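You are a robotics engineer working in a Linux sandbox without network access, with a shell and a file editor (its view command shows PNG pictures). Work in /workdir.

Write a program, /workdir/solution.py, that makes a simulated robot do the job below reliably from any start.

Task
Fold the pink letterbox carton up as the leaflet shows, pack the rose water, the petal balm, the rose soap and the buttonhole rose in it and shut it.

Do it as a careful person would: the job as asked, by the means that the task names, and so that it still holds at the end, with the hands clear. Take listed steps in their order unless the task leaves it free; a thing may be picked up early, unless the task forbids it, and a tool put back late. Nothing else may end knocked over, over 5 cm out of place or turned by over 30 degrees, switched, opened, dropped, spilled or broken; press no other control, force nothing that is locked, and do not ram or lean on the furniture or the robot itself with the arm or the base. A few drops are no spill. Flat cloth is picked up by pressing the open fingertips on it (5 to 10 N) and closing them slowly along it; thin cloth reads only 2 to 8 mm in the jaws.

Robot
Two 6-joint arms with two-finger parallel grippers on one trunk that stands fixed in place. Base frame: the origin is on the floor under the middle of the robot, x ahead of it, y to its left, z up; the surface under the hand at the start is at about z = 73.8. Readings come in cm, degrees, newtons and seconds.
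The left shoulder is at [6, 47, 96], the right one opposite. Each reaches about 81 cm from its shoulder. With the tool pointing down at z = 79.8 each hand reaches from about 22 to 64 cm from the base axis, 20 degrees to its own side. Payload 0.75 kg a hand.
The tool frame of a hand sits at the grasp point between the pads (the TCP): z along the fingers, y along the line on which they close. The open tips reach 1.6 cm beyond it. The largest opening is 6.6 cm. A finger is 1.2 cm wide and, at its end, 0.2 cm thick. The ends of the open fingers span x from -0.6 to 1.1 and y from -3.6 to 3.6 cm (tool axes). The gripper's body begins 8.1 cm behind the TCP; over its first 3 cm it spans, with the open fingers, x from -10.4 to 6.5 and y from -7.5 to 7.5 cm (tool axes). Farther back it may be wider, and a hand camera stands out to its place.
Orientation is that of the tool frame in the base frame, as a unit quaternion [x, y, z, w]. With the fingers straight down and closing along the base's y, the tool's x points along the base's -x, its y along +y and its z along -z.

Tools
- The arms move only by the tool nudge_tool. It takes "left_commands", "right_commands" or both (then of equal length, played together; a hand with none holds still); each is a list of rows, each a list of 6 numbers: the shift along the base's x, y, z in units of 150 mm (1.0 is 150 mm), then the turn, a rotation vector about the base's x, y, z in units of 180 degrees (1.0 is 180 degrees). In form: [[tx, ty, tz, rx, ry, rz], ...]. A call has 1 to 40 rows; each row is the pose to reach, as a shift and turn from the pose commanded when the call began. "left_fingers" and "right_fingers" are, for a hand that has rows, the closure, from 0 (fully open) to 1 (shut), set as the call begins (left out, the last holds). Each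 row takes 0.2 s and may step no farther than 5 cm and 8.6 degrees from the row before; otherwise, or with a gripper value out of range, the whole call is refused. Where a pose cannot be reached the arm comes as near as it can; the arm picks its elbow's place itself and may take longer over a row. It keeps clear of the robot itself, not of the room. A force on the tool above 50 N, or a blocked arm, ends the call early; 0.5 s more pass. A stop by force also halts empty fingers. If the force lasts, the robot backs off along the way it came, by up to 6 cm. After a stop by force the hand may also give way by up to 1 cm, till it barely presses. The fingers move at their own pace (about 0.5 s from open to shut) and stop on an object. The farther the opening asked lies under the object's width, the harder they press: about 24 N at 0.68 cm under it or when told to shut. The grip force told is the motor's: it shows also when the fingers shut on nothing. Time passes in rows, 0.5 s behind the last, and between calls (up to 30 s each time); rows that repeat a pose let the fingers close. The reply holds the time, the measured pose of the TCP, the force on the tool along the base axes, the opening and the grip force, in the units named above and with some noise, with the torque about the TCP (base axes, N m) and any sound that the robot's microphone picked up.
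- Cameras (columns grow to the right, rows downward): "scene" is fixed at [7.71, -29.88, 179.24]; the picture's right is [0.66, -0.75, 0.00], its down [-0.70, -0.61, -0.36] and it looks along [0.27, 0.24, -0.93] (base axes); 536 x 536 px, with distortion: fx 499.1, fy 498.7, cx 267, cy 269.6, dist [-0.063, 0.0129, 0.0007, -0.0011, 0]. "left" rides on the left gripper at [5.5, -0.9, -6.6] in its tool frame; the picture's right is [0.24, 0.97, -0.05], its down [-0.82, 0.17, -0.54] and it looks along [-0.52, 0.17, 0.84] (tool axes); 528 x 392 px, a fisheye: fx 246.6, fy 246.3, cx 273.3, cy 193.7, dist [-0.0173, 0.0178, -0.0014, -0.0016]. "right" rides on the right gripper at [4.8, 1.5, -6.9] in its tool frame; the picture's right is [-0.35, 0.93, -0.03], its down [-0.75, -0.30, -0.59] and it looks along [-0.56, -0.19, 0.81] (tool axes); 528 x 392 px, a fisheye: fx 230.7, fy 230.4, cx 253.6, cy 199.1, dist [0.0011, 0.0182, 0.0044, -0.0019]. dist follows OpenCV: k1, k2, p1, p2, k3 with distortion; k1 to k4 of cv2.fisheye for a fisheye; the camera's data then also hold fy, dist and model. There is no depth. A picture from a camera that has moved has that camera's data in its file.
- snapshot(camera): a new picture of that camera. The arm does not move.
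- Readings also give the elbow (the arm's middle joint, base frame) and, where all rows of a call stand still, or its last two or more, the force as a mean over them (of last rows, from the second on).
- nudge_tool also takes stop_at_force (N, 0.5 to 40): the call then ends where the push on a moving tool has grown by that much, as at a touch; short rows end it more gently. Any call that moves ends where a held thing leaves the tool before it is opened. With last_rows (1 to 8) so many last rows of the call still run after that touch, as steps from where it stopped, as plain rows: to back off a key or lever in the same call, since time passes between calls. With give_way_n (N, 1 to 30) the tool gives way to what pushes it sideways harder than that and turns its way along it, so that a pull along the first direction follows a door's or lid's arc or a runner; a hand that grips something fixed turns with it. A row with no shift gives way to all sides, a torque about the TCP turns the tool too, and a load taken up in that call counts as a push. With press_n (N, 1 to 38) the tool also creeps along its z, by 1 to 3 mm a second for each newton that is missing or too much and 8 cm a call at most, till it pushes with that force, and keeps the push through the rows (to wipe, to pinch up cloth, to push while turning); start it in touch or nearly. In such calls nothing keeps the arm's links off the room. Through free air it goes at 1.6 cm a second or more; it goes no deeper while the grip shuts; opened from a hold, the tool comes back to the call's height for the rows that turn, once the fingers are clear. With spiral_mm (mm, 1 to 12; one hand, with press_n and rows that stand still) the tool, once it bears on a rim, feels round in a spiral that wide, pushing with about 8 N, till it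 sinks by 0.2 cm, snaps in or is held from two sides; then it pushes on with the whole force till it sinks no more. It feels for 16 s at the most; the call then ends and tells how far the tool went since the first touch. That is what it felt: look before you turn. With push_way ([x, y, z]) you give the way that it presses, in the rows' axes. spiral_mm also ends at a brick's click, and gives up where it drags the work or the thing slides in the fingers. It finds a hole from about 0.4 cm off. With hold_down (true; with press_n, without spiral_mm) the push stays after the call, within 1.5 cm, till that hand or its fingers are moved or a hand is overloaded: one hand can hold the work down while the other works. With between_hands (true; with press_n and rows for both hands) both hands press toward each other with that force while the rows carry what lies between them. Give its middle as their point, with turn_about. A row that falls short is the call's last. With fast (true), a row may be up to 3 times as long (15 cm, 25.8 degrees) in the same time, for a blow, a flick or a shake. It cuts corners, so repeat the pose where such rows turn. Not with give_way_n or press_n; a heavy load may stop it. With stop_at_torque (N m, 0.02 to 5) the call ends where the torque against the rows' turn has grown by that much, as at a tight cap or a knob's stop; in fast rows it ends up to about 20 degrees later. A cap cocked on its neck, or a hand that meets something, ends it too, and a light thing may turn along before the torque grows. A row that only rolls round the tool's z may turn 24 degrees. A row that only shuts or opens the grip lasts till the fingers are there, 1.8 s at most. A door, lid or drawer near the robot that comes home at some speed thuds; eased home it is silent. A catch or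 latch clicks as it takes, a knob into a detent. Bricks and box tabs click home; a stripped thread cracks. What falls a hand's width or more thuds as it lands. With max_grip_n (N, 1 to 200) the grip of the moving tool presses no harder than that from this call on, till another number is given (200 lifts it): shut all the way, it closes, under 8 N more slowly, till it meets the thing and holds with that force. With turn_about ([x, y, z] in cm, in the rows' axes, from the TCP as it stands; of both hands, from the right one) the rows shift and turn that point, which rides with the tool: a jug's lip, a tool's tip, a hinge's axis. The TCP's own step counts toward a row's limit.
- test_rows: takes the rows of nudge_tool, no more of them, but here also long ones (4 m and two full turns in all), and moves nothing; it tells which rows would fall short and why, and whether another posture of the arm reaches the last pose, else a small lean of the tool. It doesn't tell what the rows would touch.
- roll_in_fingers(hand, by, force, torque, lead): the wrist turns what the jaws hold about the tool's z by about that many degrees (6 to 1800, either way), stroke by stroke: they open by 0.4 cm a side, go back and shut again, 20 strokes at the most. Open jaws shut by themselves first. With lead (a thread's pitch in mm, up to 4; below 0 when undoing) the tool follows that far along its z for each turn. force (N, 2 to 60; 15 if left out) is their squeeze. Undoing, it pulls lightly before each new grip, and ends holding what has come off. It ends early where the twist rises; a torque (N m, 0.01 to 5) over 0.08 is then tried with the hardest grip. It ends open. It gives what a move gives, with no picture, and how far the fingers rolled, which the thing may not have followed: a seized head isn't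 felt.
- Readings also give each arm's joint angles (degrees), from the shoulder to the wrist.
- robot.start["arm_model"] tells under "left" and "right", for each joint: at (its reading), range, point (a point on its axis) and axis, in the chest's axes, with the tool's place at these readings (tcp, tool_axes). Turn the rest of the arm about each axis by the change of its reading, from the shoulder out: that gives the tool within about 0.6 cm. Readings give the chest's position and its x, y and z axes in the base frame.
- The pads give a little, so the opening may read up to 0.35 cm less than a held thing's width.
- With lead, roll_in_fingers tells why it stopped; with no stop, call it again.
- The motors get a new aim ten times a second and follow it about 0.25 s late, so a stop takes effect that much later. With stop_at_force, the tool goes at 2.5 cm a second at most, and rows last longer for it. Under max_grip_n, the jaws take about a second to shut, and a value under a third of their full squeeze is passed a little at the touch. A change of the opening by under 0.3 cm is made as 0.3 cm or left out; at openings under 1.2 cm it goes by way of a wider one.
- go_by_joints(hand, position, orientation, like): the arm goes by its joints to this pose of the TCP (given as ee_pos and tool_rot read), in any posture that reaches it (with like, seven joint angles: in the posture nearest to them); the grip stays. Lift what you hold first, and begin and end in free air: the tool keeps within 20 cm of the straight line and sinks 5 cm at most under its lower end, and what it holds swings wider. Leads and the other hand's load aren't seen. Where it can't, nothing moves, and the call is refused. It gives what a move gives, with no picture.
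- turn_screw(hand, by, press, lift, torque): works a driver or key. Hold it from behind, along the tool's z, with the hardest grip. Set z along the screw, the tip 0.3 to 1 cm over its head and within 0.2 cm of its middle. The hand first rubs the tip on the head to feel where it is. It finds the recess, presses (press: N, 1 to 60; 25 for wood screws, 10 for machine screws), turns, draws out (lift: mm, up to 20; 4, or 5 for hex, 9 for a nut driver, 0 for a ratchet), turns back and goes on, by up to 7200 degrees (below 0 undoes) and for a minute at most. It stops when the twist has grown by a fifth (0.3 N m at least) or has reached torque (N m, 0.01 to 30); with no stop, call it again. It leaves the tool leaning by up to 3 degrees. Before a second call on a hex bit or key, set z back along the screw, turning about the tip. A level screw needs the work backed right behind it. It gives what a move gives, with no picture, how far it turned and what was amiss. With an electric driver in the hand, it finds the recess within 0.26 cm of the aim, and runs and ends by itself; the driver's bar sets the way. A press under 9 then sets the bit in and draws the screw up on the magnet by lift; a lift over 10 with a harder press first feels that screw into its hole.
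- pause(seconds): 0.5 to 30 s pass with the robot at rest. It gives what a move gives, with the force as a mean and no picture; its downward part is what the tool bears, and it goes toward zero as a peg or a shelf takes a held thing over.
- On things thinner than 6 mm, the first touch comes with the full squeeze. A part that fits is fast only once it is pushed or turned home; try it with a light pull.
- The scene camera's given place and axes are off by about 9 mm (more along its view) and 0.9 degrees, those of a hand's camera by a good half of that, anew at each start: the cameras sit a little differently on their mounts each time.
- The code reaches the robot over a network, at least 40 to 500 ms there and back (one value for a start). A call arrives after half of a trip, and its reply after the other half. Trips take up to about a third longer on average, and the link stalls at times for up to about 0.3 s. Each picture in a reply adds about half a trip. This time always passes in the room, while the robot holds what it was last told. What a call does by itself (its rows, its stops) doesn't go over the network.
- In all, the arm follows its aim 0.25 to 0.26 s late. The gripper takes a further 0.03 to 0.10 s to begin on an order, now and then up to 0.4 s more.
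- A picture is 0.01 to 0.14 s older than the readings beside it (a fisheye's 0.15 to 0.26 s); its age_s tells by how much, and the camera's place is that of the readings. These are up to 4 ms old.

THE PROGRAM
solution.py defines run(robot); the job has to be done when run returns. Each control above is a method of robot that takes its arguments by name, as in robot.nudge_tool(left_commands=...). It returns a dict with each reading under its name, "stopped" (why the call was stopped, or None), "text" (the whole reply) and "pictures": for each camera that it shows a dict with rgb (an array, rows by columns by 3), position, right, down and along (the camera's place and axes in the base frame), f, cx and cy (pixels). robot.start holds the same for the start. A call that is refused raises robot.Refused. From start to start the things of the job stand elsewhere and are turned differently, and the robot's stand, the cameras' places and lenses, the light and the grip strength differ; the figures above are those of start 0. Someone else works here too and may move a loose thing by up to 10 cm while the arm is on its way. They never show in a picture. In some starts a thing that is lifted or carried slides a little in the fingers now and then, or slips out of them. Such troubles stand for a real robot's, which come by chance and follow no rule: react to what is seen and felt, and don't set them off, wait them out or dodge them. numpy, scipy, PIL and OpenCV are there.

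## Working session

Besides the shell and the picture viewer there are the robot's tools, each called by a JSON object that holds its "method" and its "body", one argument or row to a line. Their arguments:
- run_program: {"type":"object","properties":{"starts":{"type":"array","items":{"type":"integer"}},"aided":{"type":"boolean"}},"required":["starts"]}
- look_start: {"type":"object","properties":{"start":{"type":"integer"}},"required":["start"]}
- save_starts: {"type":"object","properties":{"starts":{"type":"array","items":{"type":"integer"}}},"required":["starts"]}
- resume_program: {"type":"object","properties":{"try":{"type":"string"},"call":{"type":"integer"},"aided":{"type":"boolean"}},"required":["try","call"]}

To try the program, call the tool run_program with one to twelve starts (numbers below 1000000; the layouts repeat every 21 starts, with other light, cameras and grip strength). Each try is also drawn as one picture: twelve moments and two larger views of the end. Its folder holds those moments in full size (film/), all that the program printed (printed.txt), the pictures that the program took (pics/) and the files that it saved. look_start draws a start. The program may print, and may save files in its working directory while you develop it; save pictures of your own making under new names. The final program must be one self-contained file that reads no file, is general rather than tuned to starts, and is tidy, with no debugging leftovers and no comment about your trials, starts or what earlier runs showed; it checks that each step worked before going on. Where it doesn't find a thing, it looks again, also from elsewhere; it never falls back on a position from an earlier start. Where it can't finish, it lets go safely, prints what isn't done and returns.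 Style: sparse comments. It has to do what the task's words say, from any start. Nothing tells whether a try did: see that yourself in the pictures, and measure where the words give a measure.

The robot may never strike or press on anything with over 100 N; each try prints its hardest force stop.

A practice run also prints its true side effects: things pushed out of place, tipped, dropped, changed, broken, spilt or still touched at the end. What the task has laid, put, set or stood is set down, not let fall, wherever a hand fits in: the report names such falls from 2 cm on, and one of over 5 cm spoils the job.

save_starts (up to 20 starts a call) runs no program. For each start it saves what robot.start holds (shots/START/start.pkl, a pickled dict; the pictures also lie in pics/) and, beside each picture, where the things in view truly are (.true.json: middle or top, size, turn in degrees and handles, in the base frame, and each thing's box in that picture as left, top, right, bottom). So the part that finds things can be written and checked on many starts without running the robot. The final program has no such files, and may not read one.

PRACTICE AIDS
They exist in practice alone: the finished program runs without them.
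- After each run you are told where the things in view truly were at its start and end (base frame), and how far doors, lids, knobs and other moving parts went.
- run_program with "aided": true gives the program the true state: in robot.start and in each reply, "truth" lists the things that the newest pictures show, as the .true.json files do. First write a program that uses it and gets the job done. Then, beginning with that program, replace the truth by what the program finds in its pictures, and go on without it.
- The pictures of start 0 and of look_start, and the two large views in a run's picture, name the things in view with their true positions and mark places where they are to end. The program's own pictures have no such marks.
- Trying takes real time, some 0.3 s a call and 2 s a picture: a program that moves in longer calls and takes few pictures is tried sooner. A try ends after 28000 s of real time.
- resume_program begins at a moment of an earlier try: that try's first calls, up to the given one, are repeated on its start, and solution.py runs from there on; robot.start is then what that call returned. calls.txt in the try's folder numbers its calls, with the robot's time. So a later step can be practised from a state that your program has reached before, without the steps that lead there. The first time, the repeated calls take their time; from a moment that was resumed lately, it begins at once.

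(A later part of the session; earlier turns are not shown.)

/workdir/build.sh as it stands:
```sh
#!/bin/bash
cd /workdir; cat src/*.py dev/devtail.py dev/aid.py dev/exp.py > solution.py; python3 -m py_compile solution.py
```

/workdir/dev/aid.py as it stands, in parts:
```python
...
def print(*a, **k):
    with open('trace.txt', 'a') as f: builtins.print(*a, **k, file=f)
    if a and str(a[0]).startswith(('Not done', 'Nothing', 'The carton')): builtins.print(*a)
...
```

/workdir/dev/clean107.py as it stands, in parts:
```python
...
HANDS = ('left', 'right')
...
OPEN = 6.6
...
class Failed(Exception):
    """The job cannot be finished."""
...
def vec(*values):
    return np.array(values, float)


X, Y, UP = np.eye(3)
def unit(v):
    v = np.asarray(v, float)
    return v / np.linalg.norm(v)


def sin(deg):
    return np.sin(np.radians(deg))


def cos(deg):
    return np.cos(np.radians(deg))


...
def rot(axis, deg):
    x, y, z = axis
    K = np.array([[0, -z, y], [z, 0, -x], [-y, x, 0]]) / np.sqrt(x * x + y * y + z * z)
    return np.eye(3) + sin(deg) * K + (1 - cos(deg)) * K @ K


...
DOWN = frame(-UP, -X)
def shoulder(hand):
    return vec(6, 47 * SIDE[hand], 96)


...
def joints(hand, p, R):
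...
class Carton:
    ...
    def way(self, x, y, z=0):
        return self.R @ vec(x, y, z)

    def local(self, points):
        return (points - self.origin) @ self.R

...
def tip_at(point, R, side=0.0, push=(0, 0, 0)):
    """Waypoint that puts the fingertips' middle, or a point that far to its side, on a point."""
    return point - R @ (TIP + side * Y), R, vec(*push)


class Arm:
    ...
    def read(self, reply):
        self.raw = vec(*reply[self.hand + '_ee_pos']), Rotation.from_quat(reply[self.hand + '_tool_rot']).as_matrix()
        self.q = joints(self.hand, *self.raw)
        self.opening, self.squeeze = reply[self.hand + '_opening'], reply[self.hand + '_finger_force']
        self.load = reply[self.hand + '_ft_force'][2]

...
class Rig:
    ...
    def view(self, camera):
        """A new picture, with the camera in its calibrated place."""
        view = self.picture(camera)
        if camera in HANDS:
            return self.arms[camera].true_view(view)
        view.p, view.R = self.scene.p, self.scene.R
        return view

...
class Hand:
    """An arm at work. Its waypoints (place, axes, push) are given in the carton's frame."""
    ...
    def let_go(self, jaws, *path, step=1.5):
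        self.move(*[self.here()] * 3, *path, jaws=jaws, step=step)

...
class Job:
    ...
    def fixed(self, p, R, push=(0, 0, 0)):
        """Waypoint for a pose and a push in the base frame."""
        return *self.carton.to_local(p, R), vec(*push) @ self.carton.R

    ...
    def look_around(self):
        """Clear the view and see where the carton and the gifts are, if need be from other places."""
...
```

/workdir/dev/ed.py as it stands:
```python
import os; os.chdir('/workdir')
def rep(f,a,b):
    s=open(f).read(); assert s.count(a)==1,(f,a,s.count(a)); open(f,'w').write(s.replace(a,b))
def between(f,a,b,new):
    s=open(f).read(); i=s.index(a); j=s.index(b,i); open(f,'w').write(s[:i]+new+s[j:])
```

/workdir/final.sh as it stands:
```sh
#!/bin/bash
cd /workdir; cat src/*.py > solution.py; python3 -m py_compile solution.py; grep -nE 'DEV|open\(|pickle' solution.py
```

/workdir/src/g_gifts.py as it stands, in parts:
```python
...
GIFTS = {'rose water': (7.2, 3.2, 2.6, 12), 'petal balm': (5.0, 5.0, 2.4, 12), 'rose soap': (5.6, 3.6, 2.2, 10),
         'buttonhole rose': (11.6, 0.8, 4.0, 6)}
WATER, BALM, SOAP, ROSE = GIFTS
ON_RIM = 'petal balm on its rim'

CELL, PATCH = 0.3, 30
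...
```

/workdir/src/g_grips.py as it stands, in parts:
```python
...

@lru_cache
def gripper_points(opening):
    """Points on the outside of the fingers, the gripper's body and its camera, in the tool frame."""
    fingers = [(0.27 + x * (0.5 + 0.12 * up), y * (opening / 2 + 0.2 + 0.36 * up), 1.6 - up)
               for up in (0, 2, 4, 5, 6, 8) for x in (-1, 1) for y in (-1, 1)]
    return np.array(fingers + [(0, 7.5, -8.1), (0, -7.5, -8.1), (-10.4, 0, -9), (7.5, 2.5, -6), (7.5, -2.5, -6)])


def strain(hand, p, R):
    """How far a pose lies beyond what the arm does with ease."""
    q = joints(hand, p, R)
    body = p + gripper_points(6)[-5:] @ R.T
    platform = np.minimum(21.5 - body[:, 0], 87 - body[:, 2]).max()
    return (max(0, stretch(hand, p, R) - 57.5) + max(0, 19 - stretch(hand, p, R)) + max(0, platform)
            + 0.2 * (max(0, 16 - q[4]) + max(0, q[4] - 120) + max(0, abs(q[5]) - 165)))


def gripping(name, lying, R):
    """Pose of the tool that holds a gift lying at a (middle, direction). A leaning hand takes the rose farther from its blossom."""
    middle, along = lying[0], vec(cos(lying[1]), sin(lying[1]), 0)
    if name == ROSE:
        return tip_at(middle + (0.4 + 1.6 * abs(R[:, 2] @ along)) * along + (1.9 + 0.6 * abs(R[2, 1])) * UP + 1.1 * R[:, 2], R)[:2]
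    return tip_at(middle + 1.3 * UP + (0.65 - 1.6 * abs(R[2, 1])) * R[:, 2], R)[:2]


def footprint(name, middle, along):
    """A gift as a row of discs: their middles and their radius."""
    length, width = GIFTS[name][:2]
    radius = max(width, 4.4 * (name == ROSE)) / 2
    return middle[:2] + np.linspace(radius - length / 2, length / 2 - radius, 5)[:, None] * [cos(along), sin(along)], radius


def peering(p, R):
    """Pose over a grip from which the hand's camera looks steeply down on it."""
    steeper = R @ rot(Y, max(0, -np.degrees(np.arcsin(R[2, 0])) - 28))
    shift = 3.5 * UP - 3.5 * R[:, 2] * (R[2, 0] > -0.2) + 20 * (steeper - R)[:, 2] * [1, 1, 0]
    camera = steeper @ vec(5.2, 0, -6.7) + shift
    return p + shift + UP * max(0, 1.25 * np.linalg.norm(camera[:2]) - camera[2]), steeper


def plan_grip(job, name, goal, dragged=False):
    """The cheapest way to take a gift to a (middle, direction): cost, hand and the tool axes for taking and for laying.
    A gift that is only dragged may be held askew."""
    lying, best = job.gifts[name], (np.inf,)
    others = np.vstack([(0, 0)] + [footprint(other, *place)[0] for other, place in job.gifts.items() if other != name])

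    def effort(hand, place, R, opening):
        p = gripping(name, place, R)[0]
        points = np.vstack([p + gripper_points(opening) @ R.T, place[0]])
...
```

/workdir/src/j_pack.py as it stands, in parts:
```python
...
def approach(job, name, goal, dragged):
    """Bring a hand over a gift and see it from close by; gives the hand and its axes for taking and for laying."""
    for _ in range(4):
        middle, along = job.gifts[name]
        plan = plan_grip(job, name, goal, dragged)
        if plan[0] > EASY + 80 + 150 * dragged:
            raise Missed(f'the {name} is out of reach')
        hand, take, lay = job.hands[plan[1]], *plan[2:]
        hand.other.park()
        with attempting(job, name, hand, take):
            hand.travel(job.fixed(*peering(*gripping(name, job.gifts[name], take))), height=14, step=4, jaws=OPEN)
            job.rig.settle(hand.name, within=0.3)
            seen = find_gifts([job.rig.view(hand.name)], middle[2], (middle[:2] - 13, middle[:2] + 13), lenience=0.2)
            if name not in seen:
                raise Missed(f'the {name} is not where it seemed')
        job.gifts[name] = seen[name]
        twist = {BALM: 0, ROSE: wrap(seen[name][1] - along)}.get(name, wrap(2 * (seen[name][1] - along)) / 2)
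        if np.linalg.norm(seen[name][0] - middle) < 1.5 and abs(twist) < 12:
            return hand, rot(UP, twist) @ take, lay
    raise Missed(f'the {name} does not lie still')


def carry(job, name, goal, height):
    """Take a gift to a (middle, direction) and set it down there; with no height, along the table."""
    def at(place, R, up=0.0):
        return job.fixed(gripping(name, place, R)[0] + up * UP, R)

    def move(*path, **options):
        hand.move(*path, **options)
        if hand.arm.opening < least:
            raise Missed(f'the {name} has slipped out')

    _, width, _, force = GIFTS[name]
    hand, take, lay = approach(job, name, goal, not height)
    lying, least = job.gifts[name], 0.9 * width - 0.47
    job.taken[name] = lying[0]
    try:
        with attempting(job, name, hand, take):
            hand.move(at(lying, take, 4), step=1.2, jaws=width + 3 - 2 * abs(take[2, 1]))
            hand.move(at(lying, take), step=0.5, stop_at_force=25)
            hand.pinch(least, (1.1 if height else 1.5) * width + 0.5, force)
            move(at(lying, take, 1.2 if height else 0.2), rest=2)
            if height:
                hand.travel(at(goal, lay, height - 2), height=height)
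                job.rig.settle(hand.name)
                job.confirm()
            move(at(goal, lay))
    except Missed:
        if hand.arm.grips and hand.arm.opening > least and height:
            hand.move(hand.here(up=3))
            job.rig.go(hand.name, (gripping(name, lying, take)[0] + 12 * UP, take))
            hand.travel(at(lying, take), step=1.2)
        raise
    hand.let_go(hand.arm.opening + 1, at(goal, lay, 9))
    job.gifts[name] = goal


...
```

```bash
cd /workdir && export OMP_NUM_THREADS=1 OPENBLAS_NUM_THREADS=1 && cp -r src dev/src107 && python3 - <<'E'
import sys; sys.path.insert(0,'dev')
from ed import *
rep('src/g_gifts.py', """ON_RIM = 'petal balm on its rim'
""", """ON_RIM, BLOSSOM = 'petal balm on its rim', 'blossom'
PARTS = {**GIFTS, BLOSSOM: (4.5, 3.7, 4.0, 3)}
""")
between('src/g_grips.py', 'def gripping(', 'def footprint', '''def gripping(part, lying, R):
    """Pose of the tool that holds a gift lying at a (middle, direction). A leaning hand takes a stem farther from its blossom."""
    middle, along = lying[0], vec(cos(lying[1]), sin(lying[1]), 0)
    if part == ROSE:
        over = R[:, 2] @ along
        point = middle + (0.4 + 1.6 * abs(over) + 2 * max(0, over) ** 3) * along
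        return tip_at(point + (1.9 + 0.6 * abs(R[2, 1])) * UP + 1.1 * R[:, 2], R)[:2]
    point = middle + (2 * UP - 3.2 * along if part == BLOSSOM else 1.3 * UP)
    return tip_at(point + (0.65 - 1.6 * abs(R[2, 1]) + 0.7 * (part == BLOSSOM)) * R[:, 2], R)[:2]


''')
s=open('src/g_grips.py').read()
i=s.index('def plan_grip')
open('src/g_grips.py','w').write(s[:i]+'''@lru_cache
def grips(name, dragged):
    """Ways to hold a gift, the plainest first: cost, part and tool axes for a gift that lies along x.
    One that is only dragged may be held askew, and a rose lightly by its blossom."""
    ways = []
    for part in [name] + [BLOSSOM] * (name == ROSE and dragged):
        rolls = {BALM: 0, ROSE: 30 + 10 * dragged}.get(part, 20 * dragged)
        flips = [a for a in range(0, 360, 20) if a % 180 == 0 or dragged and abs(sin(a)) < {BALM: 1, ROSE: 0}.get(part, 0.7)]
        ways += [(abs(pitch) + 1.5 * abs(roll) + 60 * abs(sin(flip)) * (part != BALM) + 20 * (part == BLOSSOM), part, pitch, roll, flip)
                 for pitch in range(-48, 49, 8) for roll in range(-rolls, rolls + 1, 10) for flip in flips]
    return [(cost, part, rot(UP, flip) @ rot(X, roll) @ rot(Y, pitch) @ DOWN) for cost, part, pitch, roll, flip in sorted(ways)]


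def plan_grip(job, name, goal, dragged=False):
    """The cheapest way to take a gift to a (middle, direction): cost, hand, part and the tool axes for taking and for laying."""
    lying, best = job.gifts[name], (np.inf,)
    others = np.vstack([(0, 0)] + [footprint(other, *place)[0] for other, place in job.gifts.items() if other != name])

    def effort(hand, part, place, R, opening):
        p = gripping(part, place, R)[0]
        points = np.vstack([p + gripper_points(opening) @ R.T, place[0]])
        x, y, z = job.carton.local(points).T
        beyond = np.maximum(abs(x) - 9.6, abs(y - 0.2) - 7.1)
        if beyond[-1] > 0:
            beyond = np.maximum(np.minimum(11 - abs(x), 20 - abs(y - 11)), 2.8 - np.linalg.norm(points[:, None, :2] - others, axis=2).min(1))
        rubs = max(0, np.minimum(6 - z, beyond)[:-1].max())
        failures = sum(np.trace(R.T @ tried) > 2.95 for *who, tried in job.failed_grips if who == [name, hand])
        strains = max(strain(hand, *pose) for pose in ((p, R), (p + 5 * UP, R), peering(p, R)))
        return 100 * (rubs + strains) + 15 * failures + abs(joints(hand, p, R)[5]) / 30

    for hand in HANDS:
        if max(np.linalg.norm((p - shoulder(hand))[:2]) for p in (lying[0], goal[0])) > 79:
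            continue
        for cost, part, held in grips(name, dragged):
            if cost >= best[0]:
                break
            takes = [rot(UP, lying[1] + a) @ held for a in range(0, 360, 360 if dragged else {BALM: 20, ROSE: 360}.get(name, 180))]
            efforts, lay = [effort(hand, part, lying, R, OPEN) for R in takes], rot(UP, goal[1]) @ held
            cost += min(efforts) + effort(hand, part, goal, lay, PARTS[part][1] + 1)
            if cost < best[0]:
                best = (cost, hand, part, takes[np.argmin(efforts)], lay)
    return best


''')
f='src/j_pack.py'
rep(f,'gives the hand and its axes for taking and for laying.','gives the hand, the part to hold and the axes for taking and laying.')
rep(f,'hand, take, lay = job.hands[plan[1]], *plan[2:]','hand, part, take, lay = job.hands[plan[1]], *plan[2:]')
rep(f,'peering(*gripping(name, job.gifts[name], take))','peering(*gripping(part, job.gifts[name], take))')
rep(f,'return hand, rot(UP, twist) @ take, lay','return hand, part, rot(UP, twist) @ take, lay')
rep(f,'''    def at(place, R, up=0.0):
        return job.fixed(gripping(name, place, R)[0] + up * UP, R)
''','''    def at(place, R, up=0.0, out=0.0):
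        return job.fixed(gripping(part, place, R)[0] + up * UP + out * unit(UP - R[2, 1] * R[:, 1]), R)
''')
rep(f,'''    _, width, _, force = GIFTS[name]
    hand, take, lay = approach(job, name, goal, not height)
''','''    hand, part, take, lay = approach(job, name, goal, not height)
    _, width, _, force = PARTS[part]
''')
rep(f,'hand.move(at(lying, take, 4), step=1.2,','hand.move(at(lying, take, out=4), step=1.2,')
rep(f,'(gripping(name, lying, take)[0] + 12 * UP, take)','(gripping(part, lying, take)[0] + 12 * UP, take)')
rep(f,'hand.let_go(hand.arm.opening + 1, at(goal, lay, 9))','hand.let_go(hand.arm.opening + 1, at(goal, lay, out=3), at(goal, lay, 6, out=3))')
E
cat > dev/exp.py <<'E'
run = full_run
def fold(job):
    job.look_around()
    m, a = job.gifts[ROSE]
    force = min({(68,-11): 3, (60,-16): 6, (48,-56): 10, (43,-36): 15}.items(), key=lambda kv: np.linalg.norm(m[:2] - kv[0]))[1]
    PARTS[BLOSSOM] = PARTS[BLOSSOM][:3] + (force,)
    _g = grips
    globals()['grips'] = lambda n, d: [w for w in _g(n, d) if w[1] == BLOSSOM]
    _p = Hand.pinch
    def pinch(self, *a):
        _p(self, *a); builtins.print('force', force, 'opening', self.arm.opening, 'squeeze', self.arm.squeeze); job.rig.view(self.name)
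    Hand.pinch = pinch
    carry(job, ROSE, (m + 4 * unit((shoulder('right') - m) * [1, 1, 0]) - 2 * Y, a), 0)
    job.rig.view('right')
    raise Failed('dev stop')
E
./build.sh
```

```text
(no output)
```

{"method": "run_program", "body": {
  "starts": [4205,1,3,2],
  "aided": true
}}

```text
start 4205: the program ran to its end; ended at 142 s after 65 calls; force stops 0; side effects: none; picture: runs/111_start4205/film.png
truly, at the start (base frame, cm): pink letterbox carton middle [46.7, 16.4, 75.1], turned -176.0 degrees; rose water middle [43.8, 45.6, 76.3], turned -16.0 degrees; pink letterbox carton inside top [46.7, 16.2, 75.2], turned -176.0 degrees; petal balm middle [42.4, -26.8, 76.2], turned 101.0 degrees; rose soap middle [34.4, 42.5, 76.1], turned -104.0 degrees; buttonhole rose middle [68.0, -11.1, 77.6], turned -90.0 degrees; pink letterbox carton right lid wing middle [36.5, -5.8, 75.1], turned to 0.0 degrees (shut 90.0, open 0.0); pink letterbox carton right back ear middle [34.7, 4.8, 75.1], turned to 0.0 degrees (shut 90.0, open 0.0); pink letterbox carton lid middle [48.2, -4.7, 75.1], turned to 0.0 degrees (shut 90.0, open 0.0); pink letterbox carton back wall middle [47.4, 5.6, 75.1], turned to -0.0 degrees (shut 90.0, open 0.0); pink letterbox carton right side middle [33.9, 15.5, 75.1], turned to 0.0 degrees (shut 90.0, open 0.0); pink letterbox carton lid flap middle [48.9, -14.5, 75.1], turned to 0.0 degrees (shut 90.0, open 0.0); pink letterbox carton right front ear middle [33.1, 26.2, 75.1], turned to -0.0 degrees (shut 90.0, open 0.0); pink letterbox carton left lid wing middle [59.9, -4.2, 75.1], turned to 0.0 degrees (shut 90.0, open 0.0); pink letterbox carton inner wall middle [45.5, 33.1, 75.1], turned to -0.0 degrees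 (shut 90.0, open 0.0); pink letterbox carton left back ear middle [60.2, 6.6, 75.1], turned to 0.0 degrees (shut 90.0, open 0.0)
truly, at the end (base frame, cm): pink letterbox carton middle [46.7, 16.4, 75.1], turned -176.0 degrees; rose water middle [43.8, 45.6, 76.3], turned -16.0 degrees; pink letterbox carton inside top [46.7, 16.2, 75.2], turned -176.0 degrees; petal balm middle [42.4, -26.8, 76.2], turned 101.0 degrees; rose soap middle [34.4, 42.5, 76.1], turned -104.0 degrees; buttonhole rose middle [64.1, -15.2, 77.6], turned -95.0 degrees; pink letterbox carton lid flap middle [48.9, -14.5, 75.1], turned to 0.0 degrees (shut 90.0, open 0.0); pink letterbox carton left lid wing middle [59.9, -4.2, 75.1], turned to 0.0 degrees (shut 90.0, open 0.0); pink letterbox carton lid middle [48.2, -4.7, 75.1], turned to 0.0 degrees (shut 90.0, open 0.0); pink letterbox carton left back ear middle [60.2, 6.6, 75.1], turned to 0.0 degrees (shut 90.0, open 0.0); pink letterbox carton back wall middle [47.4, 5.6, 75.1], turned to -0.0 degrees (shut 90.0, open 0.0); pink letterbox carton right lid wing middle [36.5, -5.8, 75.1], turned to 0.0 degrees (shut 90.0, open 0.0); pink letterbox carton right front ear middle [33.1, 26.2, 75.1], turned to -0.0 degrees (shut 90.0, open 0.0); pink letterbox carton inner wall middle [45.5, 33.1, 75.1], turned to -0.0 degrees (shut 90.0, open 0.0); pink letterbox carton wall top middle [45.7, 30.2, 75.1], turned to -0.0 degrees (shut 90.0, open 0.0); pink letterbox carton right back ear middle [34.7, 4.8, 75.1], turned to 0.0 degrees (shut 90.0, open 0.0)
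truly, parts that move: pink letterbox carton right lid wing turns from 90 (shut) to 0 (open) degrees: 0 at the start, 0 to 0 on the way, 0 at the end; pink letterbox carton right back ear turns from 90 (shut) to 0 (open) degrees: 0 at the start, 0 to 0 on the way, 0 at the end; pink letterbox carton lid turns from 90 (shut) to 0 (open) degrees: 0 at the start, 0 to 0 on the way, 0 at the end; pink letterbox carton back wall turns from 90 (shut) to 0 (open) degrees: -0 at the start, -0 to -0 on the way, -0 at the end; pink letterbox carton right side turns from 90 (shut) to 0 (open) degrees: 0 at the start, 0 to 0 on the way, 0 at the end; pink letterbox carton lid flap turns from 90 (shut) to 0 (open) degrees: 0 at the start, 0 to 0 on the way, 0 at the end; pink letterbox carton right front ear turns from 90 (shut) to 0 (open) degrees: -0 at the start, -0 to -0 on the way, -0 at the end; pink letterbox carton left lid wing turns from 90 (shut) to 0 (open) degrees: 0 at the start, 0 to 0 on the way, 0 at the end
force 3 opening 3.31 squeeze 1.2
Not done: folding the carton, packing the gifts, shutting the lid (dev stop).

start 1: the program ran to its end; ended at 124 s after 65 calls; force stops 0; side effects: none; picture: runs/111_start1/film.png
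truly, at the start (base frame, cm): pink letterbox carton middle [42.7, 27.4, 74.7], turned 154.0 degrees; rose water middle [31.5, 52.7, 75.8], turned 176.0 degrees; pink letterbox carton inside top [42.6, 27.3, 74.9], turned 154.0 degrees; petal balm middle [36.4, -21.4, 75.9], turned 84.0 degrees; rose soap middle [39.7, 62.1, 75.7], turned -145.0 degrees; buttonhole rose middle [59.8, -15.8, 76.8], turned -38.0 degrees; pink letterbox carton lid flap middle [29.0, -0.4, 74.7], turned to 0.0 degrees (shut 90.0, open 0.0); pink letterbox carton lid middle [33.4, 8.5, 74.7], turned to 0.0 degrees (shut 90.0, open 0.0); pink letterbox carton right lid wing middle [22.7, 13.3, 74.7], turned to 0.0 degrees (shut 90.0, open 0.0); pink letterbox carton left lid wing middle [43.8, 3.0, 74.7], turned to 0.0 degrees (shut 90.0, open 0.0); pink letterbox carton back wall middle [37.9, 17.7, 74.7], turned to -0.0 degrees (shut 90.0, open 0.0); pink letterbox carton right front ear middle [35.9, 42.7, 74.7], turned to -0.0 degrees (shut 90.0, open 0.0); pink letterbox carton right back ear middle [26.4, 23.4, 74.7], turned to 0.0 degrees (shut 90.0, open 0.0); pink letterbox carton right side middle [31.1, 33.1, 74.7], turned to 0.0 degrees (shut 90.0, open 0.0); pink letterbox carton front wall middle [47.4, 37.2, 74.7], turned to -0.0 degrees (shut 90.0, open 0.0); pink letterbox carton wall top middle [48.7, 39.8, 74.7], turned to -0.0 degrees (shut 90.0, open 0.0)
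truly, at the end (base frame, cm): pink letterbox carton middle [42.7, 27.4, 74.7], turned 154.0 degrees; rose water middle [31.5, 52.7, 75.8], turned 176.0 degrees; pink letterbox carton inside top [42.6, 27.3, 74.9], turned 154.0 degrees; petal balm middle [36.4, -21.4, 75.9], turned 84.0 degrees; rose soap middle [39.7, 62.1, 75.7], turned -145.0 degrees; buttonhole rose middle [56.3, -19.4, 76.8], turned -37.0 degrees; pink letterbox carton right front ear middle [35.9, 42.7, 74.7], turned to -0.0 degrees (shut 90.0, open 0.0); pink letterbox carton left lid wing middle [43.8, 3.0, 74.7], turned to 0.0 degrees (shut 90.0, open 0.0); pink letterbox carton right side middle [31.1, 33.1, 74.7], turned to 0.0 degrees (shut 90.0, open 0.0); pink letterbox carton lid flap middle [29.0, -0.4, 74.7], turned to 0.0 degrees (shut 90.0, open 0.0); pink letterbox carton front wall middle [47.4, 37.2, 74.7], turned to -0.0 degrees (shut 90.0, open 0.0); pink letterbox carton wall top middle [48.7, 39.8, 74.7], turned to -0.0 degrees (shut 90.0, open 0.0); pink letterbox carton inner wall middle [50.0, 42.5, 74.7], turned to -0.0 degrees (shut 90.0, open 0.0); pink letterbox carton left back ear middle [49.4, 12.1, 74.7], turned to 0.0 degrees (shut 90.0, open 0.0); pink letterbox carton right back ear middle [26.4, 23.4, 74.7], turned to 0.0 degrees (shut 90.0, open 0.0); pink letterbox carton lid middle [33.4, 8.5, 74.7], turned to 0.0 degrees (shut 90.0, open 0.0)
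truly, parts that move: pink letterbox carton lid flap turns from 90 (shut) to 0 (open) degrees: 0 at the start, 0 to 0 on the way, 0 at the end; pink letterbox carton lid turns from 90 (shut) to 0 (open) degrees: 0 at the start, 0 to 0 on the way, 0 at the end; pink letterbox carton right lid wing turns from 90 (shut) to 0 (open) degrees: 0 at the start, 0 to 0 on the way, 0 at the end; pink letterbox carton left lid wing turns from 90 (shut) to 0 (open) degrees: 0 at the start, 0 to 0 on the way, 0 at the end; pink letterbox carton back wall turns from 90 (shut) to 0 (open) degrees: -0 at the start, -0 to -0 on the way, -0 at the end; pink letterbox carton right front ear turns from 90 (shut) to 0 (open) degrees: -0 at the start, -0 to -0 on the way, -0 at the end; pink letterbox carton right back ear turns from 90 (shut) to 0 (open) degrees: 0 at the start, 0 to 0 on the way, 0 at the end; pink letterbox carton right side turns from 90 (shut) to 0 (open) degrees: 0 at the start, 0 to 0 on the way, 0 at the end
force 6 opening 3.28 squeeze 4.2
Not done: folding the carton, packing the gifts, shutting the lid (dev stop).

start 3: the program ran to its end; ended at 127 s after 59 calls; force stops 0; side effects: gb rose broken; picture: runs/111_start3/film.png
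truly, at the start (base frame, cm): pink letterbox carton middle [36.4, -15.2, 73.6], turned 149.0 degrees; rose water middle [44.1, 21.2, 74.7], turned -162.0 degrees; pink letterbox carton inside top [36.4, -15.4, 73.8], turned 149.0 degrees; petal balm middle [32.8, 20.6, 74.7], turned -156.0 degrees; rose soap middle [23.6, -54.5, 74.6], turned -84.0 degrees; buttonhole rose middle [48.1, -55.6, 76.1], turned -109.0 degrees; pink letterbox carton right front ear middle [31.1, 0.6, 73.6], turned to -0.0 degrees (shut 90.0, open 0.0); pink letterbox carton right side middle [25.5, -8.6, 73.6], turned to 0.0 degrees (shut 90.0, open 0.0); pink letterbox carton front wall middle [42.1, -6.0, 73.6], turned to -0.0 degrees (shut 90.0, open 0.0); pink letterbox carton wall top middle [43.6, -3.4, 73.6], turned to -0.0 degrees (shut 90.0, open 0.0); pink letterbox carton inner wall middle [45.1, -0.9, 73.6], turned to -0.0 degrees (shut 90.0, open 0.0); pink letterbox carton right back ear middle [19.9, -17.8, 73.6], turned to 0.0 degrees (shut 90.0, open 0.0); pink letterbox carton left lid wing middle [35.4, -39.7, 73.6], turned to 0.0 degrees (shut 90.0, open 0.0); pink letterbox carton back wall middle [30.8, -24.5, 73.6], turned to -0.0 degrees (shut 90.0, open 0.0); pink letterbox carton left back ear middle [41.8, -31.0, 73.6], turned to 0.0 degrees (shut 90.0, open 0.0); pink letterbox carton lid middle [25.5, -33.3, 73.6], turned to -0.0 degrees (shut 90.0, open 0.0)
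truly, at the end (base frame, cm): pink letterbox carton middle [36.4, -15.2, 73.6], turned 149.0 degrees; rose water middle [44.1, 21.2, 74.7], turned -162.0 degrees; pink letterbox carton inside top [36.4, -15.4, 73.8], turned 149.0 degrees; petal balm middle [32.8, 20.6, 74.7], turned -156.0 degrees; rose soap middle [23.6, -54.5, 74.6], turned -84.0 degrees; buttonhole rose middle [48.0, -55.7, 76.1], turned -110.0 degrees; pink letterbox carton left lid wing middle [35.4, -39.7, 73.6], turned to 0.0 degrees (shut 90.0, open 0.0); pink letterbox carton left back ear middle [41.8, -31.0, 73.6], turned to 0.0 degrees (shut 90.0, open 0.0); pink letterbox carton lid flap middle [20.4, -41.7, 73.6], turned to 0.0 degrees (shut 90.0, open 0.0); pink letterbox carton lid middle [25.5, -33.3, 73.6], turned to -0.0 degrees (shut 90.0, open 0.0); pink letterbox carton left side middle [47.4, -21.9, 73.6], turned to 0.0 degrees (shut 90.0, open 0.0); pink letterbox carton back wall middle [30.8, -24.5, 73.6], turned to -0.0 degrees (shut 90.0, open 0.0); leaflet middle [71.6, -22.6, 86.7], turned -108.0 degrees; pink letterbox carton right lid wing middle [15.3, -27.5, 73.6], turned to 0.0 degrees (shut 90.0, open 0.0); pink letterbox carton left front ear middle [53.0, -12.7, 73.6], turned to -0.0 degrees (shut 90.0, open 0.0)
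truly, parts that move: pink letterbox carton right front ear turns from 90 (shut) to 0 (open) degrees: -0 at the start, -0 to -0 on the way, -0 at the end; pink letterbox carton right side turns from 90 (shut) to 0 (open) degrees: 0 at the start, 0 to 0 on the way, 0 at the end; pink letterbox carton front wall turns from 90 (shut) to 0 (open) degrees: -0 at the start, -0 to -0 on the way, -0 at the end; pink letterbox carton wall top turns from 90 (shut) to 0 (open) degrees: -0 at the start, -0 to -0 on the way, -0 at the end; pink letterbox carton inner wall turns from 90 (shut) to 0 (open) degrees: -0 at the start, -0 to -0 on the way, -0 at the end; pink letterbox carton right back ear turns from 90 (shut) to 0 (open) degrees: 0 at the start, 0 to 0 on the way, 0 at the end; pink letterbox carton left lid wing turns from 90 (shut) to 0 (open) degrees: 0 at the start, 0 to 0 on the way, 0 at the end; pink letterbox carton back wall turns from 90 (shut) to 0 (open) degrees: -0 at the start, -0 to -0 on the way, -0 at the end
Not done: folding the carton, packing the gifts, shutting the lid (the jaws shut to 2.81 cm).

start 2: the program ran to its end; ended at 110 s after 59 calls; force stops 0; side effects: gb rose broken; picture: runs/111_start2/film.png
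truly, at the start (base frame, cm): pink letterbox carton middle [42.8, 0.6, 74.7], turned 142.0 degrees; rose water middle [31.5, 31.8, 75.8], turned -146.0 degrees; pink letterbox carton inside top [42.7, 0.5, 74.9], turned 142.0 degrees; petal balm middle [44.8, 26.7, 75.7], turned 89.0 degrees; rose soap middle [26.9, -43.3, 75.6], turned 26.0 degrees; buttonhole rose middle [43.1, -35.9, 77.1], turned -128.0 degrees; pink letterbox carton lid middle [29.9, -16.1, 74.7], turned to 0.0 degrees (shut 90.0, open 0.0); pink letterbox carton back wall middle [36.2, -7.9, 74.7], turned to -0.0 degrees (shut 90.0, open 0.0); pink letterbox carton left lid wing middle [39.0, -23.5, 74.7], turned to 0.0 degrees (shut 90.0, open 0.0); pink letterbox carton right side middle [32.7, 8.5, 74.7], turned to 0.0 degrees (shut 90.0, open 0.0); pink letterbox carton lid flap middle [23.9, -23.9, 74.7], turned to 0.0 degrees (shut 90.0, open 0.0); pink letterbox carton right lid wing middle [20.4, -9.2, 74.7], turned to 0.0 degrees (shut 90.0, open 0.0); pink letterbox carton left back ear middle [46.4, -15.7, 74.7], turned to 0.0 degrees (shut 90.0, open 0.0); pink letterbox carton right back ear middle [26.1, -0.1, 74.7], turned to 0.0 degrees (shut 90.0, open 0.0); pink letterbox carton right front ear middle [39.3, 17.0, 74.7], turned to -0.0 degrees (shut 90.0, open 0.0); pink letterbox carton left side middle [53.0, -7.2, 74.7], turned to 0.0 degrees (shut 90.0, open 0.0)
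truly, at the end (base frame, cm): pink letterbox carton middle [42.8, 0.6, 74.7], turned 142.0 degrees; rose water middle [31.5, 31.8, 75.8], turned -146.0 degrees; pink letterbox carton inside top [42.7, 0.5, 74.9], turned 142.0 degrees; petal balm middle [44.8, 26.7, 75.7], turned 89.0 degrees; rose soap middle [26.9, -43.3, 75.6], turned 26.0 degrees; buttonhole rose middle [43.5, -35.5, 77.1], turned -126.0 degrees; pink letterbox carton left lid wing middle [39.0, -23.5, 74.7], turned to 0.0 degrees (shut 90.0, open 0.0); pink letterbox carton left back ear middle [46.4, -15.7, 74.7], turned to 0.0 degrees (shut 90.0, open 0.0); pink letterbox carton lid flap middle [23.9, -23.9, 74.7], turned to 0.0 degrees (shut 90.0, open 0.0); pink letterbox carton lid middle [29.9, -16.1, 74.7], turned to 0.0 degrees (shut 90.0, open 0.0); pink letterbox carton back wall middle [36.2, -7.9, 74.7], turned to -0.0 degrees (shut 90.0, open 0.0); pink letterbox carton left side middle [53.0, -7.2, 74.7], turned to 0.0 degrees (shut 90.0, open 0.0); pink letterbox carton right lid wing middle [20.4, -9.2, 74.7], turned to 0.0 degrees (shut 90.0, open 0.0); pink letterbox carton right back ear middle [26.1, -0.1, 74.7], turned to 0.0 degrees (shut 90.0, open 0.0); leaflet middle [74.4, -13.1, 87.8], turned -110.0 degrees; pink letterbox carton left front ear middle [59.5, 1.3, 74.7], turned to -0.0 degrees (shut 90.0, open 0.0)
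truly, parts that move: pink letterbox carton lid turns from 90 (shut) to 0 (open) degrees: 0 at the start, 0 to 0 on the way, 0 at the end; pink letterbox carton back wall turns from 90 (shut) to 0 (open) degrees: -0 at the start, -0 to -0 on the way, -0 at the end; pink letterbox carton left lid wing turns from 90 (shut) to 0 (open) degrees: 0 at the start, 0 to 0 on the way, 0 at the end; pink letterbox carton right side turns from 90 (shut) to 0 (open) degrees: 0 at the start, 0 to 0 on the way, 0 at the end; pink letterbox carton lid flap turns from 90 (shut) to 0 (open) degrees: 0 at the start, 0 to 0 on the way, 0 at the end; pink letterbox carton right lid wing turns from 90 (shut) to 0 (open) degrees: 0 at the start, 0 to 0 on the way, 0 at the end; pink letterbox carton left back ear turns from 90 (shut) to 0 (open) degrees: 0 at the start, 0 to 0 on the way, 0 at the end; pink letterbox carton right back ear turns from 90 (shut) to 0 (open) degrees: 0 at the start, 0 to 0 on the way, 0 at the end
Not done: folding the carton, packing the gifts, shutting the lid (the jaws shut to 2.3 cm).
```

```bash
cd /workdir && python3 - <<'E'
import sys; sys.path.insert(0,'dev')
from ed import *
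rep('src/g_gifts.py','BLOSSOM: (4.5, 3.7, 4.0, 3)','BLOSSOM: (4.5, 3.4, 4.0, 3)')
between('src/g_grips.py','@lru_cache\ndef grips','def plan_grip','''@lru_cache
def grips(name, dragged):
    """Ways to hold a gift, the plainest first: cost, part and tool axes for a gift that lies along x.
    One that is only dragged may be held askew, and a rose lightly by its blossom rather than across it."""
    ways = []
    for part in [name] + [BLOSSOM] * (name == ROSE and dragged):
        rolls = {BALM: 0, ROSE: 30 + 10 * dragged}.get(part, 20 * dragged)
        flips = [a for a in range(0, 360, 20) if a % 180 == 0 or dragged and abs(sin(a)) < {BALM: 1, ROSE: 0}.get(part, 0.7)]
        for pitch, roll, flip in product(range(-48, 49, 8), range(-rolls, rolls + 1, 10), flips):
            held = rot(UP, flip) @ rot(X, roll) @ rot(Y, pitch) @ DOWN
            risk = {BALM: 0, ROSE: 400 * max(0, held[0, 2] - 0.55)}.get(part, 60 * abs(sin(flip)) + 20 * (part == BLOSSOM))
            ways.append((abs(pitch) + 1.5 * abs(roll) + risk, part, held))
    return sorted(ways, key=lambda way: way[0])


''')
E
sed -n 1,25p src/a_geometry.py; sed -n 1,135p src/i_fold.py; grep -n go_by runs/107_start4208/calls.txt
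```

```text
"""Folds the letterbox carton, packs the four gifts in it and shuts it."""
import re
from contextlib import contextmanager, suppress
from functools import lru_cache, partial

import cv2
import numpy as np
from numpy.lib.stride_tricks import sliding_window_view
from scipy.optimize import least_squares
from scipy.spatial.transform import Rotation

HANDS = ('left', 'right')
SIDE = {'left': 1, 'right': -1}
REACH = 59.2
OPEN = 6.6


class Missed(Exception):
    """An attempt at a step went wrong."""


class Failed(Exception):
    """The job cannot be finished."""


# ---------------------------------------------------------------- folding

FRONT_SHUT = {'front': 89.5, 'top': 85, 'inner': 94}
FRONT_SPRUNG = {'front': 51, 'top': 50, 'inner': 55}


def sign(s):
    return '+' if s > 0 else '-'


def facing(normal, toward):
    """Tool axes with the jaws closing along the normal."""
    z = unit(toward - normal * (toward @ normal))
    return np.column_stack([np.cross(normal, z), normal, z])


def pry(job, hand, edge, way, force, arc, attempt):
    """Catch an edge that lies on the table with one pad and lift it along an arc of (rise, advance, tilt)."""
    def pad(advance, rise=0.0, tilt=10, push=(0, 0, 0)):
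        return job.tip(edge + advance * w + rise * UP, way * tilt, -2.97 * way, push)

    w, gap, force = way * Y, 0.6 + 0.3 * attempt, force * (1 + attempt / 3)
    across = np.cross(UP, unit((edge - job.carton.local(shoulder(hand.name))) * [1, 1, 0]))
    across *= 2 * np.sign(across @ w)
    hand.travel(pad(-gap, 2), pad(-gap, 1), jaws=5.94)
    free = hand.arm.lag[2]
    hand.move(pad(-gap), pad(-gap, -0.4, push=-8 * UP), step=0.4)
    edge = edge + np.clip(hand.arm.lag[2] - 0.4 - free, -1, 0.1) * UP
    for _ in range(5):
        hand.move(pad(-gap), pad(-gap, 1), pad(-gap), pad(-gap, push=-3 * UP), pad(-gap, push=3 * w - 3 * UP), pad(0, push=3 * w - 3 * UP),
                  pad(0, push=max(4, force) * w - 2 * UP + across), step=0.4, braced=True)
        jammed = hand.arm.load > 11 and hand.arm.lag @ job.carton.R @ w < -0.25
        if not jammed:
            break
        edge = edge + 0.12 * UP
    hand.move(*[pad(0, push=force * w - UP + across)] * 2, *[pad(d, h, tilt, force * w + across) for h, d, tilt in arc],
              step=arc[-1][0] / 17, rest=8, jaws=0, grip=force + 1.5)
    return pad


def hold_blank(job):
    job.rear.hold_down((0, 6, 0), frame(lean(-Y, 35), Y))


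def hold_tray(job):
    job.fore.hold_down((0, 0, 0), job.axes(lean(vec(-0.4 * job.near, 1, 0), 22)))


def behind_side(job, s, a, r=4.5, inward=0, down=0, yaw=0):
    """Waypoint with the open jaws astride a side that stands at an angle; the outer pad is on it, unless the push is outward."""
    wall = 'side' + sign(s)
    p = FLAT.folded({wall: a}).on(wall, (10.15 + r) * s, -6.2, -HALF) + 0.6 * sin(yaw) * s * X
    R = facing(-job.near * s * rot(UP, s * yaw) @ X, lean(Y, 18 - yaw / 8 + (s != job.near) * max(0, 70 - a) / 8))
    return tip_at(p, R, (2.36 if inward < 0 else -2.64) * job.near, (-inward * s, 0, -down))


def square_side(job, s):
    """Rock a side out and in, so that its ear's tip neither sticks in a slot nor rises into the inner wall's way."""
    hand = job.fore
    hand.travel(behind_side(job, s, 70, 5.8), height=9, step=2, jaws=5.3)
    hand.move(*[behind_side(job, s, a, 4.2, push) for a, push in ((72, 0), (84, -0.5), (72, 0), (100, 3), (100, 3), (72, 0))], braced=True)


def raise_side(job, s):
    """Break a side's crease by its ear, then fold it far enough over that it springs back to upright."""
    hand, wall, ear, behind = job.fore, 'side' + sign(s), 'front ear' + sign(s), partial(behind_side, job, s)

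    def by_ear(a, force=0):
        shape = FLAT.folded({wall: a, ear: 72})
        p = shape.on(ear, 13.8 * s, -11.4)
        R = facing(-job.near * shape.poses[ear][1][:, 2], rot(Y, -0.45 * s * a) @ lean(Y, 18))
        return tip_at(p, R, 0, force * unit(np.cross(-s * Y, p - 10.15 * s * X)))

    def start(attempt):
        hold_blank(job)
        if job.angle(ear) < 20:
            pad = pry(job, hand, vec(12.6 * s, -13.8, 0), 1, 2, ((1.04, 0.09, 10), (1.85, 0.29, 16), (2.63, 0.61, 23), (3.18, 0.91, 28)), attempt)
            hand.move(pad(-1, 3, 28), jaws=5.94, braced=True)
        else:
            hand.travel(job.tip((12.6 * s, -14.8, 3), 28, -2.97), jaws=5.94)
        hand.move(*[job.tip((12.6 * s, y, 1.1), 28, -2.97) for y in (-14.8, -12.8)], by_ear(0))
        hand.pinch(grip=14)
        hand.move(*[by_ear(a, 5) for a in (3, 10, 20, 30)], *[by_ear(a, 4) for a in (40, 50, 65)], step=0.6, rest=8, braced=True)
        hand.move(by_ear(45), braced=True)
        hand.let_go(1.7, hand.here(back=4), hand.here(back=4, up=4))

    def overfold(attempt):
        hold_blank(job)
        now = job.angle(wall)
        hand.travel(behind(now - 14, 5.8), height=10, step=1.5, jaws=5.3)
        hand.move(*[behind(a, r, 3) for a, r in ((15, 4.5), (35, 4.3), (50, 4), (70, 3.5)) if a > now - 25], behind(86, 3, 3), braced=True)
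        if job.angle(ear) > 0:
            hand.move(*[behind(88, 3, 3, yaw=yaw) for yaw in (30, 55, 76)], rest=3, braced=True)
            hand.move(*[behind(88, 3, 3, yaw=yaw) for yaw in (55, 30)], braced=True)
        end = 158 + 4 * attempt
        hand.move(behind(90, 4.5, 3), behind(110, 4.5, 4, 2), behind(125, 4.5, 5, 5), behind(142, 4.5, 5, 11), behind(end, 4.5, 5, 18),
                  step=0.6, braced=True)
        short = hand.arm.lag[2]
        hand.move(behind(end, 4.5, 5, 18 + np.clip(12 * short, -6, 12)), rest=22, braced=True)
        hand.move(*[behind(a) for a in (140, 120, 100, 80, 65)], braced=True)
        hand.move(hand.here(up=7), step=2)

    job.insist('lift a side', start, lambda: job.angle(wall) > 15, {wall: 28, ear: 40})
    job.insist('stand a side up', overfold, lambda: job.angle(wall) > 84, {wall: 91, ear: -30, 'back ear' + sign(s): -38})


def fold_ear(job, end, s):
    """Sweep an ear in, far enough that it springs back to square."""
    wall, ear = 'side' + sign(s), f'{end} ear' + sign(s)
    hand, k, hold = (job.fore, -1, lambda: hold_blank(job)) if end == 'front' else (job.rear, 1, lambda: press_front_wall(job))

    def behind(a):
        yaw = np.clip(0.75 * a, -10, 97)
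        R = frame(lean(-k * Y, 8 + max(a, 0) / 11), vec(-s * sin(yaw), k * cos(yaw), 0))
        return tip_at(FLAT.folded({wall: 88, ear: a}).on(ear, 11.2 * s, 12.1 * k, -0.25), R, 1.5 * k * s)

    def sweep(attempt):
        hold()
        start = min(job.angle(ear) - 20, 55)
        hand.travel(behind(start), jaws=3)
        hand.move(*[behind(a) for a in (0, 25, 50, 70, 90, 110, 130, 153 + 7 * k + 5 * attempt) if a > start], rest=20)
        hand.move(*[behind(a) for a in (120, 95, 72)], step=1.5)
        if end == 'front':
            square_side(job, s)
        hand.move(hand.here(up=9), step=2)

    job.insist(f'fold a {end} ear in', sweep, lambda: job.angle(ear) > 78 + 4 * k, {ear: 86} | ({wall: 88} if end == 'front' else {}))


def fold_front(job):
    """Raise the front wall and roll its top and inner wall in over the ears until the tabs click into their slots."""
    hand, rear, x, locked = job.fore, job.rear, -6.8 * job.near, []

    def curled(a, t):
        return FLAT.folded({'front': a, 'top': t / 2, 'inner': t / 2})
1:1 2.3 s go_by_joints
2:2 4.0 s go_by_joints
259:259 562.9 s go_by_joints
263:263 569.5 s go_by_joints
```

```bash
cd /workdir && sed -i 's/^from functools import lru_cache, partial$/from functools import lru_cache, partial\nfrom itertools import product/' src/a_geometry.py && sed -n 228,275p runs/107_start4208/calls.txt | awk '{printf "%s:%s%s ", $1,$2,substr($4,1,1)}'; echo; grep -n -A14 'def press_front_wall' src/i_fold.py; ls runs/107_start4208/pics | grep png | sed -n 60,100p | tr '\n' ' '
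```

```text
228:491.4n 229:493.0n 230:495.4n 231:496.8n 232:499.3n 233:506.0p 234:510.0n 235:510.3s 236:510.8s 237:511.2s 238:518.8n 239:522.6n 240:522.9s 241:523.2s 242:523.6s 243:532.2n 244:532.5s 245:532.9s 246:533.2s 247:535.7n 248:537.5n 249:541.5n 250:541.8s 251:542.1s 252:542.6s 253:548.6n 254:554.3n 255:555.9n 256:557.1n 257:559.7n 258:561.9n 259:562.9g 260:564.4n 261:566.3n 262:568.5n 263:569.5g 264:569.8s 265:570.1s 266:570.6s 267:573.7n 268:573.9s 269:574.3s 270:574.7s 271:577.0n 272:578.8n 273:580.0n 274:582.4n 275:587.7n 
215:def press_front_wall(job):
216-    job.fore.hold_front_wall()
217-    job.fore.move(job.fore.here(push=-12 * UP))
218-
219-
220-def by_flap(job, back, lid, flap, along=2.7, x=0.0, lift=0.0):
221-    """Waypoint with the jaws on the flap; the lid's angle counts from the table."""
222-    shape = FLAT.folded({'back': back, 'lid': lid - back, 'flap': flap})
223-    return tip_at(shape.on('flap', x * job.near, 28.7 + along), job.axes(-shape.poses['flap'][1][:, 1]), 0, lift * UP)
224-
225-
226-def take_flap(job, x=0.0):
227-    now = job.angle('back'), job.angle('back', 'lid'), job.angle('flap')
228-    job.rear.travel(by_flap(job, *now, 8, x), by_flap(job, *now, x=x), height=12, step=2, jaws=5.5)
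229-    job.rear.pinch()
238_left.png 239_right.png 251_scene.png 252_left.png 253_right.png 270_scene.png 271_left.png 272_right.png 275_scene.png 276_left.png 277_right.png 279_scene.png 280_left.png 281_right.png 285_scene.png 286_left.png 287_right.png 299_scene.png 300_left.png 301_right.png 303_scene.png 304_left.png 305_right.png 314_scene.png 315_left.png 316_right.png 323_scene.png 324_left.png 325_right.png 329_scene.png 330_left.png 331_right.png 346_scene.png 347_left.png 348_right.png 355_scene.png 356_left.png 357_right.png 364_scene.png 365_left.png 366_right.png 
```

```bash
cd /workdir && head -8 src/a_geometry.py && cat > solution.py <<'E'
def run(robot):
    s = robot.start
    print({k: s[k] for k in s if k.startswith(('right_', 'left_')) and k.split('_')[1] in ('ee', 'tool', 'ft', 'opening', 'finger')})
    for cam in ('left', 'right', 'scene'):
        r = robot.snapshot(camera=cam)
E
```

```text
"""Folds the letterbox carton, packs the four gifts in it and shuts it."""
import re
from contextlib import contextmanager, suppress
from functools import lru_cache, partial
from itertools import product

import cv2
import numpy as np
```

{"method": "resume_program", "body": {
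  "try": "107_start4208",
  "call": 254
}}

```text
start 4208: the program ran to its end; ended at 556 s after 3 calls; force stops 1, the hardest at 64 N; side effects: giftbox front is still touched; giftbox inner is still touched; giftbox left back ear is still touched; picture: runs/112_start4208/film.png
truly, at the start (base frame, cm): pink letterbox carton middle [44.7, -16.4, 75.0], turned 42.0 degrees; rose water middle [30.3, -37.9, 76.1], turned -108.0 degrees; pink letterbox carton inside top [44.6, -16.2, 75.1], turned 42.0 degrees; petal balm middle [71.2, 18.6, 76.1], turned -24.0 degrees; rose soap middle [54.5, 38.4, 76.0], turned 159.0 degrees; buttonhole rose middle [41.5, -48.6, 77.4], turned -125.0 degrees; pink letterbox carton right lid wing middle [39.1, 7.5, 75.0], turned to 0.0 degrees (shut 90.0, open 0.0); pink letterbox carton lid middle [30.6, -0.7, 75.0], turned to -0.0 degrees (shut 90.0, open 0.0); pink letterbox carton lid flap middle [24.0, 6.7, 75.0], turned to -0.0 degrees (shut 90.0, open 0.0); pink letterbox carton right back ear middle [47.0, 0.2, 75.0], turned to 0.0 degrees (shut 90.0, open 0.0); pink letterbox carton back wall middle [37.5, -8.3, 75.0], turned to -0.0 degrees (shut 90.0, open 0.0); pink letterbox carton left side middle [35.2, -24.9, 75.0], turned to 0.0 degrees (shut 90.0, open 0.0); pink letterbox carton left lid wing middle [21.6, -8.3, 75.0], turned to 0.0 degrees (shut 90.0, open 0.0); pink letterbox carton left back ear middle [28.0, -16.9, 75.0], turned to 0.0 degrees (shut 90.0, open 0.0); pink letterbox carton left front ear middle [42.4, -32.9, 75.0], turned to -0.0 degrees (shut 90.0, open 0.0); pink letterbox carton right side middle [54.2, -7.8, 75.0], turned to -0.0 degrees (shut 90.0, open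 0.0)
truly, at the end (base frame, cm): pink letterbox carton middle [43.3, -1.1, 75.0], turned 9.0 degrees; rose water middle [30.3, -37.9, 76.1], turned -108.0 degrees; pink letterbox carton inside top [43.3, -0.9, 75.1], turned 9.0 degrees; petal balm middle [71.2, 18.6, 76.1], turned -24.0 degrees; rose soap middle [54.5, 38.4, 76.0], turned 159.0 degrees; buttonhole rose middle [41.5, -48.6, 77.4], turned -125.0 degrees; pink letterbox carton wall top middle [44.6, -8.8, 80.2], turned to 93.8 degrees (shut 90.0, open 0.0); pink letterbox carton front wall middle [44.6, -9.1, 77.6], turned to 90.4 degrees (shut 90.0, open 0.0); pink letterbox carton inner wall middle [44.5, -8.5, 77.6], turned to 86.7 degrees (shut 90.0, open 0.0); pink letterbox carton left back ear middle [29.7, 6.8, 77.6], turned to -41.6 degrees (shut 90.0, open 0.0); pink letterbox carton left side middle [33.3, -2.7, 77.6], turned to 89.6 degrees (shut 90.0, open 0.0); pink letterbox carton right side middle [53.3, 0.6, 77.6], turned to 90.5 degrees (shut 90.0, open 0.0); pink letterbox carton left lid wing middle [28.2, 18.2, 75.0], turned to 0.1 degrees (shut 90.0, open 0.0); pink letterbox carton back wall middle [41.5, 9.6, 75.0], turned to 0.0 degrees (shut 90.0, open 0.0); pink letterbox carton lid middle [39.9, 19.8, 75.0], turned to -0.0 degrees (shut 90.0, open 0.0); pink letterbox carton right back ear middle [53.4, 10.9, 77.6], turned to -36.9 degrees (shut 90.0, open 0.0)
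truly, parts that move: pink letterbox carton right lid wing turns from 90 (shut) to 0 (open) degrees: 0 at the start, 0 to 0 on the way, 0 at the end; pink letterbox carton lid turns from 90 (shut) to 0 (open) degrees: -0 at the start, -0.1 to -0 on the way, -0 at the end; pink letterbox carton lid flap turns from 90 (shut) to 0 (open) degrees: -0 at the start, -0 to -0 on the way, 0 at the end; pink letterbox carton right back ear turns from 90 (shut) to 0 (open) degrees: 0 at the start, -68.2 to 0 on the way, -36.9 at the end; pink letterbox carton back wall turns from 90 (shut) to 0 (open) degrees: -0 at the start, -0.4 to 0.3 on the way, 0 at the end; pink letterbox carton left side turns from 90 (shut) to 0 (open) degrees: 0 at the start, 0 to 159.7 on the way, 89.6 at the end; pink letterbox carton left lid wing turns from 90 (shut) to 0 (open) degrees: 0 at the start, 0 to 0.1 on the way, 0.1 at the end; pink letterbox carton left back ear turns from 90 (shut) to 0 (open) degrees: 0 at the start, -74.5 to 0.6 on the way, -41.6 at the end
{'left_ee_pos': [28.87, 6.14, 81.46], 'left_tool_rot': [0.565, 0.819, -0.06, 0.08], 'left_ft_force': [-1.0, -0.6, 4.1], 'left_opening': 2.97, 'left_finger_force': 0.0, 'right_ee_pos': [44.85, -9.1, 79.14], 'right_tool_rot': [-0.109, 0.994, -0.021, -0.003], 'right_ft_force': [0.0, -3.2, 4.3], 'right_opening': 0.86, 'right_finger_force': 32.6}
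```

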